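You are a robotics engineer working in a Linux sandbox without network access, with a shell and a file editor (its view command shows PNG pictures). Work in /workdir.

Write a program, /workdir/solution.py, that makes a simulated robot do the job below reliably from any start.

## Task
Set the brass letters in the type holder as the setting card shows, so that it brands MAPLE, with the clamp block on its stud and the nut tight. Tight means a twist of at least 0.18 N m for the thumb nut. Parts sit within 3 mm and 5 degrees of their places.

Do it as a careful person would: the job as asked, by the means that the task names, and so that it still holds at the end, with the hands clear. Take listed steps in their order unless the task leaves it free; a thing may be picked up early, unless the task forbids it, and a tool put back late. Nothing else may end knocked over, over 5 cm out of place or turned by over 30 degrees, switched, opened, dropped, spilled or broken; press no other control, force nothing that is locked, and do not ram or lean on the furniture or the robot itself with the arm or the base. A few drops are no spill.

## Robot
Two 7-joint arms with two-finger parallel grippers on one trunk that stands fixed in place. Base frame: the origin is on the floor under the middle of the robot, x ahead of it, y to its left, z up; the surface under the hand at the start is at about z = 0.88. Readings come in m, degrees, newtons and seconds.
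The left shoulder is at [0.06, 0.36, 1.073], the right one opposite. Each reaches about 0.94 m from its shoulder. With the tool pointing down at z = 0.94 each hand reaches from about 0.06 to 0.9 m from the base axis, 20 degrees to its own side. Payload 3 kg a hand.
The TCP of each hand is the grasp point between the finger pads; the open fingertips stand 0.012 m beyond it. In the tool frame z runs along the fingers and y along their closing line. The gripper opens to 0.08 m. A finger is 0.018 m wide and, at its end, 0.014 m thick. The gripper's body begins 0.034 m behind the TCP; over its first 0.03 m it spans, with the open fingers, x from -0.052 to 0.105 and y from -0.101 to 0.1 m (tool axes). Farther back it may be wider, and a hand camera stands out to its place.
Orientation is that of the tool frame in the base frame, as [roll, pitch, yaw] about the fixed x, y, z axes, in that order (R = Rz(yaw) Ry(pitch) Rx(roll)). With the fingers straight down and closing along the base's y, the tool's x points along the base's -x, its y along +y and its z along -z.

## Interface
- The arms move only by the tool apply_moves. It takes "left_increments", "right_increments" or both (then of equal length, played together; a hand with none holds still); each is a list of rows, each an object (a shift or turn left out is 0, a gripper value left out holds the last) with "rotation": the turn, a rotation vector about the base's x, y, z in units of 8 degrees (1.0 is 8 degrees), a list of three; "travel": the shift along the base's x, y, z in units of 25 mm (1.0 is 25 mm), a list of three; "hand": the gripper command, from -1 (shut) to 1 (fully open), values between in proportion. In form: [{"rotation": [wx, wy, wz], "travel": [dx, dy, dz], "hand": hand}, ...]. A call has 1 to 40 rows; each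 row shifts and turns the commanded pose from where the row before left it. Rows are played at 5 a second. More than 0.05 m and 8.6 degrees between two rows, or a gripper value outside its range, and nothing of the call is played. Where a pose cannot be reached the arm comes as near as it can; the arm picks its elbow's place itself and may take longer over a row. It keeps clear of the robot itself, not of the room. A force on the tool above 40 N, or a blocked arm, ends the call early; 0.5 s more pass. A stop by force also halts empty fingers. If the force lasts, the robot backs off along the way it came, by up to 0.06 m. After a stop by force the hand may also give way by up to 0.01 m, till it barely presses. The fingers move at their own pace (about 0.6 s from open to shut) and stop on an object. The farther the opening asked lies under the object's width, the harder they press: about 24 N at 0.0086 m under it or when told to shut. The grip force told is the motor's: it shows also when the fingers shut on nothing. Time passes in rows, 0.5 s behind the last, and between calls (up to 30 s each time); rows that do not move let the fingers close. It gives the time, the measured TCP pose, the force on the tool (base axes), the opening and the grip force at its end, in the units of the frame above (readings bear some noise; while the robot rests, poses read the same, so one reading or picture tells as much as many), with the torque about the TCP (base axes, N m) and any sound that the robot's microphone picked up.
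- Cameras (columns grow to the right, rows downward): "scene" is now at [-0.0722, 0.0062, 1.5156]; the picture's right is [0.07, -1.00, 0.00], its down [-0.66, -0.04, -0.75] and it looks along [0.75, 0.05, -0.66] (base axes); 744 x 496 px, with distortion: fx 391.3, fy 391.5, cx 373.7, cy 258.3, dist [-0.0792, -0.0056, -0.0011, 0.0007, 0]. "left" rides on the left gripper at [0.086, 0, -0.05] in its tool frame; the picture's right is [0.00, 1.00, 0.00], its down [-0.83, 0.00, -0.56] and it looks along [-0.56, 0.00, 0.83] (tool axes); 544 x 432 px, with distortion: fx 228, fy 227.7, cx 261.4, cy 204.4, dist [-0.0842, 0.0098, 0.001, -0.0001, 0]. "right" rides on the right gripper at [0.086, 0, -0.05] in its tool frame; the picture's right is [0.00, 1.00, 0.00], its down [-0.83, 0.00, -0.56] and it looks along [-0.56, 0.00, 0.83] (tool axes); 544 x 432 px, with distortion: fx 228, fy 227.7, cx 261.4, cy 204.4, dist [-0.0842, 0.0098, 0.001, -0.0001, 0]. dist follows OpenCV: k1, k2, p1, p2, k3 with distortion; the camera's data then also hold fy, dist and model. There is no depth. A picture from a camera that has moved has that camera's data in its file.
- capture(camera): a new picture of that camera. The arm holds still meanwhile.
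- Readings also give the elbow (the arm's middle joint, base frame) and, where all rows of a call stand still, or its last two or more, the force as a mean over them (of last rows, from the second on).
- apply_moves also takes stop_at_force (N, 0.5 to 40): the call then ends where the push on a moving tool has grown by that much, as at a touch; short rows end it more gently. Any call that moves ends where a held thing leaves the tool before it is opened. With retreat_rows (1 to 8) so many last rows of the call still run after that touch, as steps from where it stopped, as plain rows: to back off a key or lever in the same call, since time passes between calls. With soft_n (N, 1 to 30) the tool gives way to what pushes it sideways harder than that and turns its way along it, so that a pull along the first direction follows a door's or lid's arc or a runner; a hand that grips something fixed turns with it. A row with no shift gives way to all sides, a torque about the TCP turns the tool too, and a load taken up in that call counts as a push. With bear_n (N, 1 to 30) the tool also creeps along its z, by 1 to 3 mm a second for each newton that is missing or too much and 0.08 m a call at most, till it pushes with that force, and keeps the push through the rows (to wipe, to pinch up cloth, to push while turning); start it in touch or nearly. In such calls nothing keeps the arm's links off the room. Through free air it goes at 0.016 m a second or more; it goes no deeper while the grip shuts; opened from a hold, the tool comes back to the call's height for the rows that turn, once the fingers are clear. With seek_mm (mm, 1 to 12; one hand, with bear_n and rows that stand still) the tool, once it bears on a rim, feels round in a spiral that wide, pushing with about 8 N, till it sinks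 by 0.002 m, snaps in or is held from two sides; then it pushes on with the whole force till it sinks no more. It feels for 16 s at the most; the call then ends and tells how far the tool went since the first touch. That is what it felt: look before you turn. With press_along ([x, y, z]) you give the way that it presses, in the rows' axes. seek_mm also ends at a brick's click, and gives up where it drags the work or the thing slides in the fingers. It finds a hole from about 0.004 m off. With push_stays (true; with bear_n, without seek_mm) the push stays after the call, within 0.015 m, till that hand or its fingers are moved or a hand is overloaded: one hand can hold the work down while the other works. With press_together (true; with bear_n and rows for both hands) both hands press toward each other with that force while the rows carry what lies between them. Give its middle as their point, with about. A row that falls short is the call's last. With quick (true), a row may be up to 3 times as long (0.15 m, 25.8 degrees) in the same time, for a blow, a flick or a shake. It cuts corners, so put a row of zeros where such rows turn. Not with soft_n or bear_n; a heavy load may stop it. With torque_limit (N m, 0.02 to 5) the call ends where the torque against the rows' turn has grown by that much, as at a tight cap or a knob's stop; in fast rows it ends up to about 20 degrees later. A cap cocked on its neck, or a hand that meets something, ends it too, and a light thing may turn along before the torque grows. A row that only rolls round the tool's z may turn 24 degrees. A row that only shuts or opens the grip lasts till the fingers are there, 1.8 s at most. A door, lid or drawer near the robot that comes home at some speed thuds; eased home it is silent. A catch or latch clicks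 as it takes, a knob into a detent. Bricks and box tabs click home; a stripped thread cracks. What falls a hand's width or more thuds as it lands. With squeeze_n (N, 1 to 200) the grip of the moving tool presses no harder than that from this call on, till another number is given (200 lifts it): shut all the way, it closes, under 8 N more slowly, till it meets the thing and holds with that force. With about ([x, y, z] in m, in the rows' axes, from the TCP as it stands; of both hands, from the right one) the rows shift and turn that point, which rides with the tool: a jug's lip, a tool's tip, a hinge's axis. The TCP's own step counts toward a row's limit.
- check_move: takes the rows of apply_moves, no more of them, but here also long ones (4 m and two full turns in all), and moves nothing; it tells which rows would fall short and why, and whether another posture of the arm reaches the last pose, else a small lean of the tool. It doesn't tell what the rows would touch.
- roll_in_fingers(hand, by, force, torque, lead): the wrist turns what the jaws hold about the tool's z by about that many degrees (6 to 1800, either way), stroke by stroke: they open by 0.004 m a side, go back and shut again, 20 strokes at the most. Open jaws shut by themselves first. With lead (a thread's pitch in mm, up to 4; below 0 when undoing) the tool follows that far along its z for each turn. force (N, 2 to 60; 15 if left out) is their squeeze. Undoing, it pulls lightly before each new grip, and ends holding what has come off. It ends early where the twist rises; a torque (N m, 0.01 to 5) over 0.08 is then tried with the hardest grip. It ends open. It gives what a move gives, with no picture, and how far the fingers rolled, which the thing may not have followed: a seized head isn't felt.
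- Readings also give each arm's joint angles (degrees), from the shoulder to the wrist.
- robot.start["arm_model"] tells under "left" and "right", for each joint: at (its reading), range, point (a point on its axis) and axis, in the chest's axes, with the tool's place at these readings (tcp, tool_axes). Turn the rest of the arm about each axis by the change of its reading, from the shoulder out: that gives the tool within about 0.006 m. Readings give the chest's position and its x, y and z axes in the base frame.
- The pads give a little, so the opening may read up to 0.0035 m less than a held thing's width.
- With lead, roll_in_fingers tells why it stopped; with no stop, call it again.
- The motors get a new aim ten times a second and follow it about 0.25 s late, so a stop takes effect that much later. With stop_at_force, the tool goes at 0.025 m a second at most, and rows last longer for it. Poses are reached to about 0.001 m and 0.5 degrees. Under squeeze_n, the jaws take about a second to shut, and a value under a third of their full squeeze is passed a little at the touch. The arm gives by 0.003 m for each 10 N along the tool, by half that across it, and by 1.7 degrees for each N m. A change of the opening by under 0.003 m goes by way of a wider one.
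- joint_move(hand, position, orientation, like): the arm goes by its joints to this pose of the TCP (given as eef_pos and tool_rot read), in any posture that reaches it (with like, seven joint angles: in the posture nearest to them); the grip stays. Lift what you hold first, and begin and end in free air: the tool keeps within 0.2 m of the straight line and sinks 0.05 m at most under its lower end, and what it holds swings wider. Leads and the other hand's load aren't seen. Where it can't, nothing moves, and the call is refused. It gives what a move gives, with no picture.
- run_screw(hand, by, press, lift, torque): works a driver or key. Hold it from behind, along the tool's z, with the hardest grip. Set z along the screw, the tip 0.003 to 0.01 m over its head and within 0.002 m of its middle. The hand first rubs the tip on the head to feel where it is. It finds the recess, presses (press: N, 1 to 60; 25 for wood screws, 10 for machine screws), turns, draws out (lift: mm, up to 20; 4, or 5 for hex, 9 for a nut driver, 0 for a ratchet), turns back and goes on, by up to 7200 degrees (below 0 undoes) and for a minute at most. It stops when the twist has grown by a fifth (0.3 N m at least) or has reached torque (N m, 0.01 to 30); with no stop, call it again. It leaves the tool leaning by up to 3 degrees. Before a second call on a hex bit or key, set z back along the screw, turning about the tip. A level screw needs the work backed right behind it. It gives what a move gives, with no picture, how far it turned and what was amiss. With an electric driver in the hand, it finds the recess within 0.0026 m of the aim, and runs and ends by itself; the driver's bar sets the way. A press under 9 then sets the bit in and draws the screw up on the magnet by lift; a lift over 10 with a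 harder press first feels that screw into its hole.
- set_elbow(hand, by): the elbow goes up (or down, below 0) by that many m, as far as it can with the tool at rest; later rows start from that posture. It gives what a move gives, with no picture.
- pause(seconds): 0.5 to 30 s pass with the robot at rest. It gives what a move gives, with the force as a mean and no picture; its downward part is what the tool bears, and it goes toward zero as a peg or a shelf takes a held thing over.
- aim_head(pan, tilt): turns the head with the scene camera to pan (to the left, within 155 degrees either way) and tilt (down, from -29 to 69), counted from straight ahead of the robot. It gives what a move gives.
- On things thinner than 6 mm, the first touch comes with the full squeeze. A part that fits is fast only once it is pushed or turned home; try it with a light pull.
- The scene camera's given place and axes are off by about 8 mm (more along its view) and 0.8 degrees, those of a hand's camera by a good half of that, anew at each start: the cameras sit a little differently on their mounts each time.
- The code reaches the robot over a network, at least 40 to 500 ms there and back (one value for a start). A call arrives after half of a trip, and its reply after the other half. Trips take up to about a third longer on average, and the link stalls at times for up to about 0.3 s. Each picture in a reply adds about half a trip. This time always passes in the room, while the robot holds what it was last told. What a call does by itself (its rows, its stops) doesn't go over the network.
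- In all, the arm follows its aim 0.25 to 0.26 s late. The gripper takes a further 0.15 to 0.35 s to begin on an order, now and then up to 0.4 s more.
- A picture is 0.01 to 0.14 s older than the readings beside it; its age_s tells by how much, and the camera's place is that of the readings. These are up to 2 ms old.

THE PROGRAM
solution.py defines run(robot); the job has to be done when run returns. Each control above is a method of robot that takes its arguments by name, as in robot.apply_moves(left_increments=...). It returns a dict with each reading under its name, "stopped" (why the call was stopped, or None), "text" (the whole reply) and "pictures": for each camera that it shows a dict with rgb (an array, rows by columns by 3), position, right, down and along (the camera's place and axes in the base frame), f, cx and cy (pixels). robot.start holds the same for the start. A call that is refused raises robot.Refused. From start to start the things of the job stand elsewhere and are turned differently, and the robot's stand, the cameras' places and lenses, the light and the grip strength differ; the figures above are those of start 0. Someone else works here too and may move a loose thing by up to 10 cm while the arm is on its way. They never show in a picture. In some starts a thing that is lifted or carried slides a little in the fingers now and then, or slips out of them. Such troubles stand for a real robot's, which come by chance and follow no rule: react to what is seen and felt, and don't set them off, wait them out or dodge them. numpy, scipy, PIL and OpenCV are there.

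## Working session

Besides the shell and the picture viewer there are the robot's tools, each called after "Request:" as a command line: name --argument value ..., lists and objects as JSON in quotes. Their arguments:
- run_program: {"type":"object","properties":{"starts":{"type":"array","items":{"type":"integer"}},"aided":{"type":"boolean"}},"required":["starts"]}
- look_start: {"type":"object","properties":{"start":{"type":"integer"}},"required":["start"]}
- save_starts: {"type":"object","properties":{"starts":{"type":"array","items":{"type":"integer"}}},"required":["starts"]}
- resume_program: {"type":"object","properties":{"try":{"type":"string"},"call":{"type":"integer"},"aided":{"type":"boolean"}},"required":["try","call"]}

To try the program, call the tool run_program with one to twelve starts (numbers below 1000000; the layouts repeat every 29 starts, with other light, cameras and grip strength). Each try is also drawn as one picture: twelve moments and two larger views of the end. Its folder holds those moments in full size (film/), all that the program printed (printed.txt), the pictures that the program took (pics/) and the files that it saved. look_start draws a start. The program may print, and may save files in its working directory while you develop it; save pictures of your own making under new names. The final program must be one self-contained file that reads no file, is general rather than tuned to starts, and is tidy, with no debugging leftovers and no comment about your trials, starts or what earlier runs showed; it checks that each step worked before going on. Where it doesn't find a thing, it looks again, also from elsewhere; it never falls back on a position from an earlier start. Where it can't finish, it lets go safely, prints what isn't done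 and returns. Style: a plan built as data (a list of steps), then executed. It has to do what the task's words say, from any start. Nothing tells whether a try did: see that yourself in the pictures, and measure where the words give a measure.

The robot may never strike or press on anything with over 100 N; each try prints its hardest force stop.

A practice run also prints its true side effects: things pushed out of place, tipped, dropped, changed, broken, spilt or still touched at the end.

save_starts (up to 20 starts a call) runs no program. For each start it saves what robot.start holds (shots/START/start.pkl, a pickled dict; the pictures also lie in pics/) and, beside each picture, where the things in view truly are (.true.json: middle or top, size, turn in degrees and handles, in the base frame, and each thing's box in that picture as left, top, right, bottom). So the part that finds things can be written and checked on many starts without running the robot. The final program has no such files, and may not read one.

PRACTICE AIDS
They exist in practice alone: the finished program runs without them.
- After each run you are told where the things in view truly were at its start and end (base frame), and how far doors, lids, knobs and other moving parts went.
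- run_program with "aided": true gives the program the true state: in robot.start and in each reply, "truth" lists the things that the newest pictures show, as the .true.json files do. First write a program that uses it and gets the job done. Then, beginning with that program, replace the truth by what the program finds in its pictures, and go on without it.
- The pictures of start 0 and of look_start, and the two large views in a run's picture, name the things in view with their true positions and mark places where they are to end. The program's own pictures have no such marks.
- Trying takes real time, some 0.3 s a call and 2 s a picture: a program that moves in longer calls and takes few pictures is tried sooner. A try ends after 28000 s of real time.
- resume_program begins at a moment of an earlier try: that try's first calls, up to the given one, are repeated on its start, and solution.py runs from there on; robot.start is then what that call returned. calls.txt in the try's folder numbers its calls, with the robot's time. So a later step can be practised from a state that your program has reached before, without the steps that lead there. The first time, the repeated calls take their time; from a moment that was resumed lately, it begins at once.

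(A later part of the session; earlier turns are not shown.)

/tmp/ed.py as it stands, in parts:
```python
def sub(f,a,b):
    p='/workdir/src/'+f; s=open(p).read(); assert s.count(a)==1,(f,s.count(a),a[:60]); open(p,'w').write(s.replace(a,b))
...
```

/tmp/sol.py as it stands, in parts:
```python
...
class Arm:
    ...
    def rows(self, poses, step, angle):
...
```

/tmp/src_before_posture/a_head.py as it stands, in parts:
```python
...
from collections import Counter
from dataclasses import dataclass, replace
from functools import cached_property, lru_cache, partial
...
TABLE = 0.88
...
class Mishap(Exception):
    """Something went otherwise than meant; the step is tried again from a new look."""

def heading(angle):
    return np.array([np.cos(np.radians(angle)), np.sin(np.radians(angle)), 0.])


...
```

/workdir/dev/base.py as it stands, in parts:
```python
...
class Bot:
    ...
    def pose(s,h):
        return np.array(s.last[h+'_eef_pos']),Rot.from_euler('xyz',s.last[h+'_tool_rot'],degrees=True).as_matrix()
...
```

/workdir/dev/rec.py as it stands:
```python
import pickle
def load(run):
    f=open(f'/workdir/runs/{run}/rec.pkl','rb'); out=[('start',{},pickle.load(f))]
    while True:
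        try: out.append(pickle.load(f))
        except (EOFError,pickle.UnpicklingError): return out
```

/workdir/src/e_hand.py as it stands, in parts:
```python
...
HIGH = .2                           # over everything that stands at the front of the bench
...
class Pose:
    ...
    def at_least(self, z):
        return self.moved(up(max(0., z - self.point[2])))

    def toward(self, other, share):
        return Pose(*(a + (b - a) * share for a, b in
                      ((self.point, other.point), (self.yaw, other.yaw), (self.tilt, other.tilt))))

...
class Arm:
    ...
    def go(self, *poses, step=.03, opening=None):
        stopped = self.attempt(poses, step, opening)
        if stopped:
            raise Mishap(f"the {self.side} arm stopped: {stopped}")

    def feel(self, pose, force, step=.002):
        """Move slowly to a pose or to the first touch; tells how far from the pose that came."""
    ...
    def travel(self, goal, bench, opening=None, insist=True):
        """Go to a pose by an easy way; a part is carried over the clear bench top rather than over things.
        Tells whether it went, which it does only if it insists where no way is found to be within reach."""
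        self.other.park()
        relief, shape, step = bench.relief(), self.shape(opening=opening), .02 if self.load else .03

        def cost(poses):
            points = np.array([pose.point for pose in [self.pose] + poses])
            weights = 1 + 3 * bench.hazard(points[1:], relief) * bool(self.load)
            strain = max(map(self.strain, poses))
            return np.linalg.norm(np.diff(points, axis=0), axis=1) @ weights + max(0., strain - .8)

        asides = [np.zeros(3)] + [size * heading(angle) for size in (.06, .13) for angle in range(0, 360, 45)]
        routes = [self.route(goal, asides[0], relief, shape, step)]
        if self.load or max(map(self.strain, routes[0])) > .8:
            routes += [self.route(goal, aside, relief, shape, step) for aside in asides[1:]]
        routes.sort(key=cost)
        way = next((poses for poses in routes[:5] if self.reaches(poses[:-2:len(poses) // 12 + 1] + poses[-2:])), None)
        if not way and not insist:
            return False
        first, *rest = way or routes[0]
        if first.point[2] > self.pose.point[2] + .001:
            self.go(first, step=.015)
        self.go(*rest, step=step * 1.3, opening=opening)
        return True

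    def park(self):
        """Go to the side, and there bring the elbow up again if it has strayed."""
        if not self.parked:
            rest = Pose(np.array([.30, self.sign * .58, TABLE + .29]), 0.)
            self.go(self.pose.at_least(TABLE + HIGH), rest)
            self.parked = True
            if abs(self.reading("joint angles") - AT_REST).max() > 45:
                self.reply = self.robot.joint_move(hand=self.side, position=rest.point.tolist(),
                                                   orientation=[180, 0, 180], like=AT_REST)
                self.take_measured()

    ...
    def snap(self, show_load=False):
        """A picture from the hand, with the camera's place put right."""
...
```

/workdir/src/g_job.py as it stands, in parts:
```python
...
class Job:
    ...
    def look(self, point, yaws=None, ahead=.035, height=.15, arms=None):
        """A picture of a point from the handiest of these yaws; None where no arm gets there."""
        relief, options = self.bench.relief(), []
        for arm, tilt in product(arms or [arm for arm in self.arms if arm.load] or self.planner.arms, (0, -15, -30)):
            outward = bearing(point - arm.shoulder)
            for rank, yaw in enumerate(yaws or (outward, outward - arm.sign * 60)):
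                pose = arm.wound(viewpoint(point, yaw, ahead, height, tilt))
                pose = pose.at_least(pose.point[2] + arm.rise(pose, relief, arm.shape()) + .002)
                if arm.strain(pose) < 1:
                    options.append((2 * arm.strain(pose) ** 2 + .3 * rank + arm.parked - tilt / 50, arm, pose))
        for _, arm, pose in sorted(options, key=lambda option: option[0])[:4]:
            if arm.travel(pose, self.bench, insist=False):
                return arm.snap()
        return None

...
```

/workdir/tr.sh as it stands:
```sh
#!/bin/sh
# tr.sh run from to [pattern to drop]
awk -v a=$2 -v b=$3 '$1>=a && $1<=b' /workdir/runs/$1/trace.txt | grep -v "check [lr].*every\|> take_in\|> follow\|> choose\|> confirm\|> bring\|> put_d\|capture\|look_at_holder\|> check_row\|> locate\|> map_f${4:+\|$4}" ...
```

```bash
cd /workdir; W=260 ./tr.sh 026_start40 60 150 | head -120
```

```text
 60 136 apply r 3 [.605,.0756,.9276] [-180.0,.2,-89.6] F [.9,.4,4.5] M -.01 w .0213 35.3 
 61 137 apply r 3 [.605,.0756,.9276] [179.9,.1,-89.6] F [.3,-1.1,2.7] M -.03 w .0213 35.1 
 62 138 apply r 3 [.605,.0756,.9277] [179.9,.1,-89.6] F [1.1,-.1,.9] M .0 w .0213 35.1 
 63 142 apply r 17 {'f': 3.5} [.6047,.0813,.9278] [179.9,.1,-89.6] F [.3,-1.2,.5] M -.02 w .0213 34.8 STOP12 force
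 64 143 apply r 8 {'f': 5} [.6048,.0814,.9278] [179.8,-.1,-89.7] F [.6,.6,-.2] M -.01 w .0213 35.1 STOP4 force
 65 145 apply r 8 {'f': 7} [.6051,.0816,.9278] [-179.9,-.4,-89.9] F [-.1,-.6,-.6] M -.01 w .0213 35.7 STOP7 force
 66 146 apply r 3 {'squeeze_n': 40} [.6051,.0816,.9278] [-179.9,-.4,-89.9] F [1.1,-.1,.2] M .02 w .0343 .1 
 67 148 apply r 6 [.6048,.0819,.9572] [-179.8,-.4,-89.9] F [-.2,.1,.0] M -.06 w .0343 .0 
 69 150 apply r 3 [.605,.0819,.9601] [-179.9,-.4,-89.9] F [.2,.0,1.0] M .01 w .0343 .1 
 70 154 apply r 16 [.6611,.0514,.9905] [179.8,.1,180.0] F [-.4,-.1,-.5] M .0 w .0343 .1 
 71 154 < follow_holder holder[.606,.0201,.88] -89.9 s0.61/.17
 71 154 > examine block[.7686,-.0107,.88] 85.8 s0.83/.47 [20.1 18.4 20. ] face=False
 73 156 apply r 3 [.6608,.0518,.9969] [179.8,.1,180.0] F [.3,.5,-.6] M .01 w .0343 .0 
 74 159 apply r 9 [.7483,-.0207,1.0297] [-180.0,30.1,-153.7] F [.3,.0,.0] M .01 w .0343 .0 
 75 159 < take_in [M[.7646,.0229,.88] -157.2 s0.77/.50,H[.7194,.0805,.888] -92.4 s0.92/.28,clamp[.5996,-.1027,.88] -36.1 s0.86/.27,P[.6305,-.1551,.88] -51.3 s0.96/.29,A[.5729,-.1592,.88] 76.8 s0.97/.27,block[.5079,.2642,.88] 92.1 s0.63/.40 [23.6 14. 20. ] face
 77 165 apply r 12 [.7691,-.0603,1.0041] [-179.7,30.0,-90.4] F [.2,.2,-.2] M -.02 w .0343 .0 
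 80 171 apply r 22 [.7585,-.0109,.9538] [-180.0,.0,-.2] F [-.6,.2,-.4] M .01 w .0343 .0 
 82 174 apply r 32 [.7567,-.0113,1.0634] [179.9,-.1,-.1] F [.5,.0,-.4] M -.02 w .0343 .2 
 82 174 ! examine the right arm stopped: right hand out of reach,approached as far as the arm can: row 5 (row 5: the arm is stretched; short by .018 m and .0 degrees)
 82 174 ! locate the right arm stopped: right hand out of reach,approached as far as the arm can: row 5 (row 5: the arm is stretched; short by .018 m and .0 degrees)
 82 174 > recover
 84 181 apply r 28 [.6608,.0513,.9906] [-179.9,.0,-179.9] F [-.9,-.1,.2] M .02 w .0343 .0 
 85 181 < follow_holder holder[.606,.0203,.88] -90.0 s0.60/.17
 85 181 < check_row [E]
 85 181 > examine block[.7691,-.0118,.88] 89.7 s0.75/.25 [19.3 19.6 20. ] face=False
 87 184 apply r 3 [.661,.0516,.9971] [-179.9,.0,-179.9] F [.1,.3,-.6] M .01 w .0343 .1 
 88 186 apply r 9 [.7486,-.021,1.0286] [-180.0,29.9,-154.0] F [-.6,-.7,-.6] M .05 w .0343 .1 
 89 186 < take_in [M[.7646,.0229,.88] -157.2 s0.77/.50,H[.7194,.0805,.888] -92.4 s0.92/.28,clamp[.5996,-.1027,.88] -36.1 s0.86/.27,P[.6305,-.1551,.88] -51.3 s0.96/.29,A[.5729,-.1592,.88] 76.8 s0.97/.27,block[.5079,.2642,.88] 92.1 s0.63/.40 [23.6 14. 20. ] face
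 91 191 apply r 8 [.7561,-.0126,.9793] [-179.9,15.1,179.1] F [.3,-.3,-.6] M .01 w .0343 .0 
 94 193 apply r 3 [.7556,-.0115,.982] [-179.9,15.1,179.1] F [.2,.4,-.4] M -.04 w .0343 .1 
 95 197 apply r 16 [.7693,-.0594,1.0045] [-179.7,30.2,-90.6] F [.3,.1,.1] M -.01 w .0343 .0 
 98 204 apply r 22 [.7575,-.0116,.9535] [-179.8,-.1,-.7] F [.1,1.1,.0] M .0 w .0343 .0 
100 206 apply r 32 [.7543,-.012,1.0712] [-179.8,.1,-.7] F [.0,-.8,.1] M .0 w .0343 .0 
100 206 ! examine the right arm stopped: right hand out of reach,approached as far as the arm can: row 5 (row 5: the arm is stretched; short by .009 m and .0 degrees)
100 206 ! locate the right arm stopped: right hand out of reach,approached as far as the arm can: row 5 (row 5: the arm is stretched; short by .009 m and .0 degrees)
100 206 > recover
102 213 apply r 28 [.6639,.0529,.9915] [179.7,.0,179.9] F [-.7,-.4,.0] M -.02 w .0343 .0 
103 213 < follow_holder holder[.6057,.0205,.88] -90.0 s0.68/.17
103 213 < check_row [E]
103 213 > examine block[.7691,-.0117,.88] -.8 s0.75/.25 [19.7 19.4 20. ] face=False
105 216 apply r 3 [.6628,.0518,.9977] [179.7,.0,179.9] F [.3,-.1,-.2] M .01 w .0343 .1 
106 218 apply r 9 [.7503,-.0207,1.0296] [179.6,30.1,-154.0] F [.5,.8,-.6] M -.04 w .0343 .0 
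107 218 < take_in [M[.7646,.0229,.88] -157.2 s0.77/.50,H[.7194,.0805,.888] -92.4 s0.92/.28,clamp[.5996,-.1027,.88] -36.1 s0.86/.27,P[.6305,-.1551,.88] -51.3 s0.96/.29,A[.5729,-.1592,.88] 76.8 s0.97/.27,block[.5079,.2642,.88] 92.1 s0.63/.40 [23.6 14. 20. ] face
109 224 apply r 8 [.756,-.0115,.979] [179.9,15.1,179.6] F [.1,1.1,-.1] M .01 w .0343 .0 
112 226 apply r 3 [.7565,-.0113,.9807] [179.9,15.1,179.6] F [.0,.6,.3] M -.05 w .0343 .1 
113 230 apply r 16 [.7688,-.0597,1.005] [179.7,30.0,-90.6] F [.3,.1,-.8] M -.01 w .0343 .0 
116 236 apply r 22 [.7575,-.0118,.9558] [179.9,-.1,-.5] F [.3,-.4,.4] M -.01 w .0343 .1 
118 238 apply r 32 [.7563,-.0111,1.0663] [179.9,-.2,-.6] F [1.0,.4,-.4] M .0 w .0343 .0 
118 238 ! examine the right arm stopped: right hand out of reach,approached as far as the arm can: row 5 (row 5: the arm is stretched; short by .013 m and .0 degrees)
118 238 ! locate the right arm stopped: right hand out of reach,approached as far as the arm can: row 5 (row 5: the arm is stretched; short by .013 m and .0 degrees)
118 238 > recover
120 246 apply r 28 [.6603,.0525,.9897] [179.8,.1,-179.9] F [.2,.3,.6] M .0 w .0343 .0 
121 246 < follow_holder holder[.6059,.0202,.88] -90.0 s0.59/.17
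121 246 < check_row [E]
121 246 > examine block[.769,-.0116,.88] -.4 s0.75/.25 [19.8 19.5 20. ] face=False
123 248 apply r 3 [.6603,.0526,.9961] [179.8,.1,-179.9] F [-.3,-.4,-.3] M .01 w .0343 .0 
124 251 apply r 9 [.7483,-.0213,1.0302] [179.7,30.1,-153.8] F [.1,-.9,-.1] M .01 w .0343 .0 
125 251 < take_in [M[.7646,.0229,.88] -157.2 s0.77/.50,H[.7194,.0805,.888] -92.4 s0.92/.28,clamp[.5996,-.1027,.88] -36.1 s0.86/.27,P[.6305,-.1551,.88] -51.3 s0.96/.29,A[.5729,-.1592,.88] 76.8 s0.97/.27,block[.5079,.2642,.88] 92.1 s0.63/.40 [23.6 14. 20. ] face
127 258 apply r 8 [.757,-.0109,.9781] [-179.9,15.3,179.8] F [.1,-.4,.1] M -.02 w .0343 .1 
130 259 apply r 3 [.7571,-.0108,.9796] [-179.9,15.3,179.8] F [.1,-.4,-2.2] M .0 w .0343 .1 
131 263 apply r 16 [.7684,-.0594,1.0046] [179.8,30.3,-90.4] F [-.5,-.5,-.3] M .01 w .0343 .0 
134 270 apply r 22 [.7585,-.0116,.9543] [179.9,.0,-.2] F [-.1,-.1,.2] M -.03 w .0343 .0 
136 272 apply r 32 [.7573,-.0131,1.0622] [-179.9,.3,-.1] F [.8,-.4,-.5] M .02 w .0343 .1 
136 272 ! examine the right arm stopped: right hand out of reach,approached as far as the arm can: row 5 (row 5: the arm is stretched; short by .017 m and .0 degrees)
136 272 ! locate the right arm stopped: right hand out of reach,approached as far as the arm can: row 5 (row 5: the arm is stretched; short by .017 m and .0 degrees)
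136 272 > recover
138 280 apply r 28 [.6616,.053,.9913] [179.7,-.2,-180.0] F [.1,.9,-.8] M -.01 w .0343 .1 
139 280 < follow_holder holder[.6059,.0204,.88] -90.0 s0.65/.17
139 280 < check_row [E]
139 280 > examine block[.769,-.0116,.88] -.4 s0.75/.25 [19.8 19.5 20. ] face=False
141 282 apply r 3 [.6614,.0529,.9971] [179.7,-.2,-180.0] F [-.7,.3,.2] M .01 w .0343 .0 
142 284 apply r 9 [.7485,-.022,1.0297] [179.6,29.7,-153.8] F [.0,.9,.1] M .04 w .0343 .1 
143 284 < take_in [M[.7646,.0229,.88] -157.2 s0.77/.50,H[.7194,.0805,.888] -92.4 s0.92/.28,clamp[.5996,-.1027,.88] -36.1 s0.86/.27,P[.6305,-.1551,.88] -51.3 s0.96/.29,A[.5729,-.1592,.88] 76.8 s0.97/.27,block[.5079,.2642,.88] 92.1 s0.63/.40 [23.6 14. 20. ] face
145 290 apply r 8 [.7565,-.0122,.9792] [-179.9,15.0,179.7] F [.5,-.6,.4] M .0 w .0343 .1 
148 291 apply r 3 [.7564,-.012,.9812] [-179.9,15.0,179.7] F [.5,-.7,.6] M .03 w .0343 .1 
149 295 apply r 16 [.7688,-.0587,1.0055] [179.8,29.9,-90.5] F [.7,.4,-.4] M -.02 w .0343 .0 
```

```bash
cd /workdir; python - <<'E'
import sys; sys.path.insert(0,'dev')
import rec, numpy as np
R=rec.load('026_start40')
for c in range(76,84):
    n,kw,r=R[c]; rows=kw.get('right_increments',[])
    print(c,n,len(rows),r['text'][:200].replace('\n',' ') if n=='check_move' else r.get('right_joint angles'))
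    if c in (79,80,81,82):
        for x in rows[:34:1 if c in(81,) else 2]: print('    ',np.round(np.array(x.get('travel',[0,0,0]))*25,1),np.round(np.array(x.get('rotation',[0,0,0]))*8,1))
E
sed -n '/^ *7[6-9] \|^ *8[0-2] /p' runs/026_start40/trace.txt | cut -c1-200
```

```text
76 check_move 11 every row is in reach
77 apply_moves 12 [-12.9, 48.2, 44.7, 76.1, -4.0, 54.9, -70.0]
78 capture 0 None
79 check_move 12 every row is in reach
     [0. 0. 0.] [0. 0. 0.]
     [-9.7 -3.3 -5.7] [-3.3 -0.3 10. ]
     [-1.1  5.  -5.1] [-3.9 -2.2 13.3]
     [-1.1  5.  -5.1] [-2.5 -3.7 13.3]
     [-1.1  5.  -5.1] [-0.5 -4.4 13.3]
     [ 8.2  9.9 -1.5] [0. 0. 0.]
80 apply_moves 22 [5.2, 60.6, 43.7, 52.9, -38.0, 78.1, -140.3]
     [-17.6 -14.1   0. ] [0. 0. 0.]
     [-9.1 -5.8 -3. ] [-1.1 -0.   3.3]
     [-0.6  2.5 -2.6] [-2.2 -0.5  6.7]
     [-0.6  2.5 -2.6] [-2.  -1.   6.7]
     [-0.6  2.5 -2.6] [-1.7 -1.4  6.7]
     [-0.6  2.5 -2.6] [-1.3 -1.8  6.7]
     [-0.6  2.5 -2.6] [-0.9 -2.   6.7]
     [-0.6  2.5 -2.6] [-0.4 -2.2  6.7]
     [16.3 19.9 -2.6] [0. 0. 0.]
     [ 8.2  9.9 -1.5] [0. 0. 0.]
     [0 0 0] [0 0 0]
81 capture 0 None
82 apply_moves 32 [16.7, 62.8, 39.0, 25.8, -34.4, 96.3, -147.2]
     [ 0.   0.  25.1] [0. 0. 0.]
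     [ 0.   0.  25.1] [0. 0. 0.]
     [ 0.   0.  25.1] [0. 0. 0.]
     [-18.3 -22.7   3.6] [ 0.   0.  -7.2]
     [-18.3 -22.7   3.6] [ 0.   0.  -7.2]
     [-18.3 -22.7   3.6] [ 0.   0.  -7.2]
     [-18.3 -22.7   3.6] [ 0.   0.  -7.2]
     [-18.3 -22.7   3.6] [ 0.   0.  -7.2]
     [-18.3 -22.7   3.6] [ 0.   0.  -7.2]
     [-18.3 -22.7   3.6] [ 0.   0.  -7.2]
     [-18.3 -22.7   3.6] [ 0.   0.  -7.2]
     [-18.3 -22.7   3.6] [ 0.   0.  -7.2]
     [-18.3 -22.7   3.6] [ 0.   0.  -7.2]
     [-18.3 -22.7   3.6] [ 0.   0.  -7.2]
     [-18.3 -22.7   3.6] [ 0.   0.  -7.2]
     [0 0 0] [0 0 0]
83 check_move 11 every row is in reach
 76  159    check right every row is in reach
 77  165     apply r 12  [0.7691, -0.0603, 1.0041] [-179.7, 30.0, -90.4] F [0.2, 0.2, -0.2] M -0.02 w 0.0343 0.0  
 78  165    capture right
 79  165    check right every row is in reach
 80  171     apply r 22  [0.7585, -0.0109, 0.9538] [-180.0, 0.0, -0.2] F [-0.6, 0.2, -0.4] M 0.01 w 0.0343 0.0  
 81  171    capture right
 82  174     apply r 32  [0.7567, -0.0113, 1.0634] [179.9, -0.1, -0.1] F [0.5, 0.0, -0.4] M -0.02 w 0.0343 0.2  
 82  174 ! examine the right arm stopped: right hand out of reach, approached as far as the arm can: row 5 (row 5: the arm is stretched; short by 0.018 m and 0.0 degrees)
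 82  174 ! locate the right arm stopped: right hand out of reach, approached as far as the arm can: row 5 (row 5: the arm is stretched; short by 0.018 m and 0.0 degrees)
 82  174 > recover
 82  174 > check_row
 82  174 > look_at_holder -0.0323
```

```bash
cd /workdir; python - <<'E'
import sys; sys.path.insert(0,'/tmp')
from ed import *
sub('a_head.py','''def heading(angle):''','''class Unreached(Mishap):
    """An arm fell short of a pose."""


def heading(angle):''')
sub('e_hand.py','''            raise Mishap(f"the {self.side} arm stopped: {stopped}")

    def feel''','''            raise (Unreached if "out of reach" in stopped else Mishap)(f"the {self.side} arm stopped: {stopped}")

    def feel''')
sub('e_hand.py','''            self.go(self.pose.at_least(TABLE + HIGH), rest)
''','''            with suppress(Unreached):                       # a stretched arm does not get quite so high
                self.go(self.pose.at_least(TABLE + HIGH))
            self.go(self.pose.toward(rest, .15).at_least(TABLE + HIGH), rest)
''')
sub('a_head.py','''from dataclasses import''','''from contextlib import suppress
from dataclasses import''')
sub('g_job.py','''            if arm.travel(pose, self.bench, insist=False):
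                return arm.snap()
''','''            with suppress(Unreached):
                arm.travel(pose, self.bench, insist=False)
                return arm.snap()
''')
sub('e_hand.py','''        Tells whether it went, which it does only if it insists where no way is found to be within reach."""''','''        Where no way is found to be within reach, the arm sets out only if it insists."""''')
sub('e_hand.py','''        if not way and not insist:
            return False
''','''        if not way and not insist:
            raise Unreached(f"the {self.side} arm finds no way")
''')
sub('e_hand.py','''        self.go(*rest, step=step * 1.3, opening=opening)
        return True
''','''        self.go(*rest, step=step * 1.3, opening=opening)
''')
E
./mk.sh; grep -n "joint" runs/026_start*/trace.txt | grep -v check | cut -c1-260; W=200 ./tr.sh 026_start46 60 140 | grep -v "^ *[0-9]* *[0-9]* apply [lr] [0-9]* \[" | cut -c1-200 | head -50
```

```text
2056 solution.py
runs/026_start38/trace.txt:142: 85  218     joint l 0 {'position': [0.3, 0.58, 1.17], 'orientation': [180, 0, 180], 'like': [-25, -44, -12, 142, -9, 81, -33]} [0.3, 0.5801, 1.1703] [179.9, -0.1, -179.8] F [-0.3, -0.4, 0.4] M -0.01 w 0.0346 0.1  
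 61 146 < take_in [A[.5748,.0354,.88] 128.0 s0.93/.21,M[.6573,-.1943,.88] -179.5 s0.93/.25,clamp[.599,-.2056,.88] -4.8 s0.89/.23,nut[.5943,-.2541,.88] -4.5 s0.75/.28,P[.7624,-.1757,.88] -173.8 s0.89/.
 61 146 > rummage E [.7739,-.117,.88]
 73 168 < rummage E[.7739,-.117,.88] -82.1 s0.93/.22
 73 168 < locate E[.7739,-.117,.88] -82.1 s0.93/.22
 74 168 < choose <right E[.7739,-.117,.88] -82.1 s0.93/.22 P[.7742,-.119,.906] 98 0 o0.034 -> P[.6051,-.0174,.928] 90 0 c0.6 seat>
 77 182 < take_in [A[.5748,.0354,.88] 128.0 s0.93/.21,M[.6573,-.1943,.88] -179.5 s0.93/.25,clamp[.599,-.2056,.88] -4.8 s0.89/.23,nut[.5943,-.2541,.88] -4.5 s0.75/.28,H[.7201,-.0194,.888] 88.3 s0.88/.2
 77 182 < confirm E[.7739,-.1169,.88] -82.4 s0.88/.17
 82 195 apply r 8 {'f': 4} [.7741,-.1189,.9066] [180.0,-.1,-82.3] F [.5,.7,.5] M .03 w .034 .1 
 83 197 apply r 3 {'squeeze_n': 40} [.7741,-.1189,.9066] [-180.0,-.1,-82.8] F [.1,-.5,-.3] M -.02 w .0212 38.7 
 88 205 HELD E [-.2 -.1 .5] tilt 0
 88 205 < follow_holder holder[.6049,-.0799,.88] -90.1 s0.80/.13
 92 212 < bring_over P[.605,-.0244,.9286] 90 0
 93 213 apply r 11 {'f': 4} [.6054,-.0236,.9399] [180.0,-.1,-90.4] F [-.6,-.4,.6] M .0 w .0212 38.9 STOP4 force
 94 216 apply r 8 {'bear_n': 8} [.6055,-.0235,.9284] [-179.9,-.1,-90.4] F [-2.3,-2.7,8.1] M .04 w .0212 38.8 
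100 226 apply r 17 {'f': 3.5} [.6051,-.0185,.9287] [-179.9,-.1,-90.4] F [-.9,-.5,.0] M .0 w .0212 38.9 STOP12 force
101 228 apply r 8 {'f': 5} [.6051,-.0185,.9287] [-179.9,-.1,-90.4] F [.0,-1.0,-.1] M .03 w .0212 38.8 STOP5 force
102 230 apply r 8 {'f': 7} [.6053,-.0184,.9288] [179.6,-.4,-90.4] F [.4,-.8,.6] M .04 w .0212 39.4 STOP7 force
103 232 apply r 3 {'squeeze_n': 40} [.6053,-.0184,.9288] [179.6,-.4,-90.4] F [.1,.3,-.8] M .0 w .0342 .1 
108 240 < follow_holder holder[.6053,-.0798,.88] -90.1 s0.73/.16
108 240 > examine block[.7663,.0254,.88] -23.2 s0.84/.37 [25.2 14.4 20. ] face=False
112 245 < take_in [A[.5748,.0354,.88] 128.0 s0.93/.21,M[.6573,-.1943,.88] -179.5 s0.93/.25,clamp[.599,-.2056,.88] -4.8 s0.89/.23,nut[.5943,-.2541,.88] -4.5 s0.75/.28,S[.72,-.1628,.888] 91.6 s0.88/.16,
126 282 < examine block[.7671,.028,.88] -22.9 s0.80/.15 [25. 21.2 14.5] face=True
126 282 < locate block[.7671,.028,.88] -22.9 s0.80/.15 [25. 21.2 14.5] face=True
129 299 < choose <left block[.7671,.028,.88] -22.9 s0.80/.15 [25. 21.2 14.5] face=True P[.7662,.0281,.8969] -5 -15 o0.040 -> P[.72,-.067,.9049] -60 -15 c4.0 shift>
132 307 < confirm block[.7671,.028,.88] -22.9 s0.80/.15 [25. 21.2 14.5] face=True
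137 316 apply l 7 {'f': 4} [.7656,.0275,.8975] [180.0,15.0,174.8] F [-.3,-.2,.6] M -.02 w .04 .0 
138 317 apply l 3 {'squeeze_n': 40} [.7656,.0275,.8966] [180.0,15.1,174.8] F [-.6,-.2,.2] M .03 w .0216 38.5 
```

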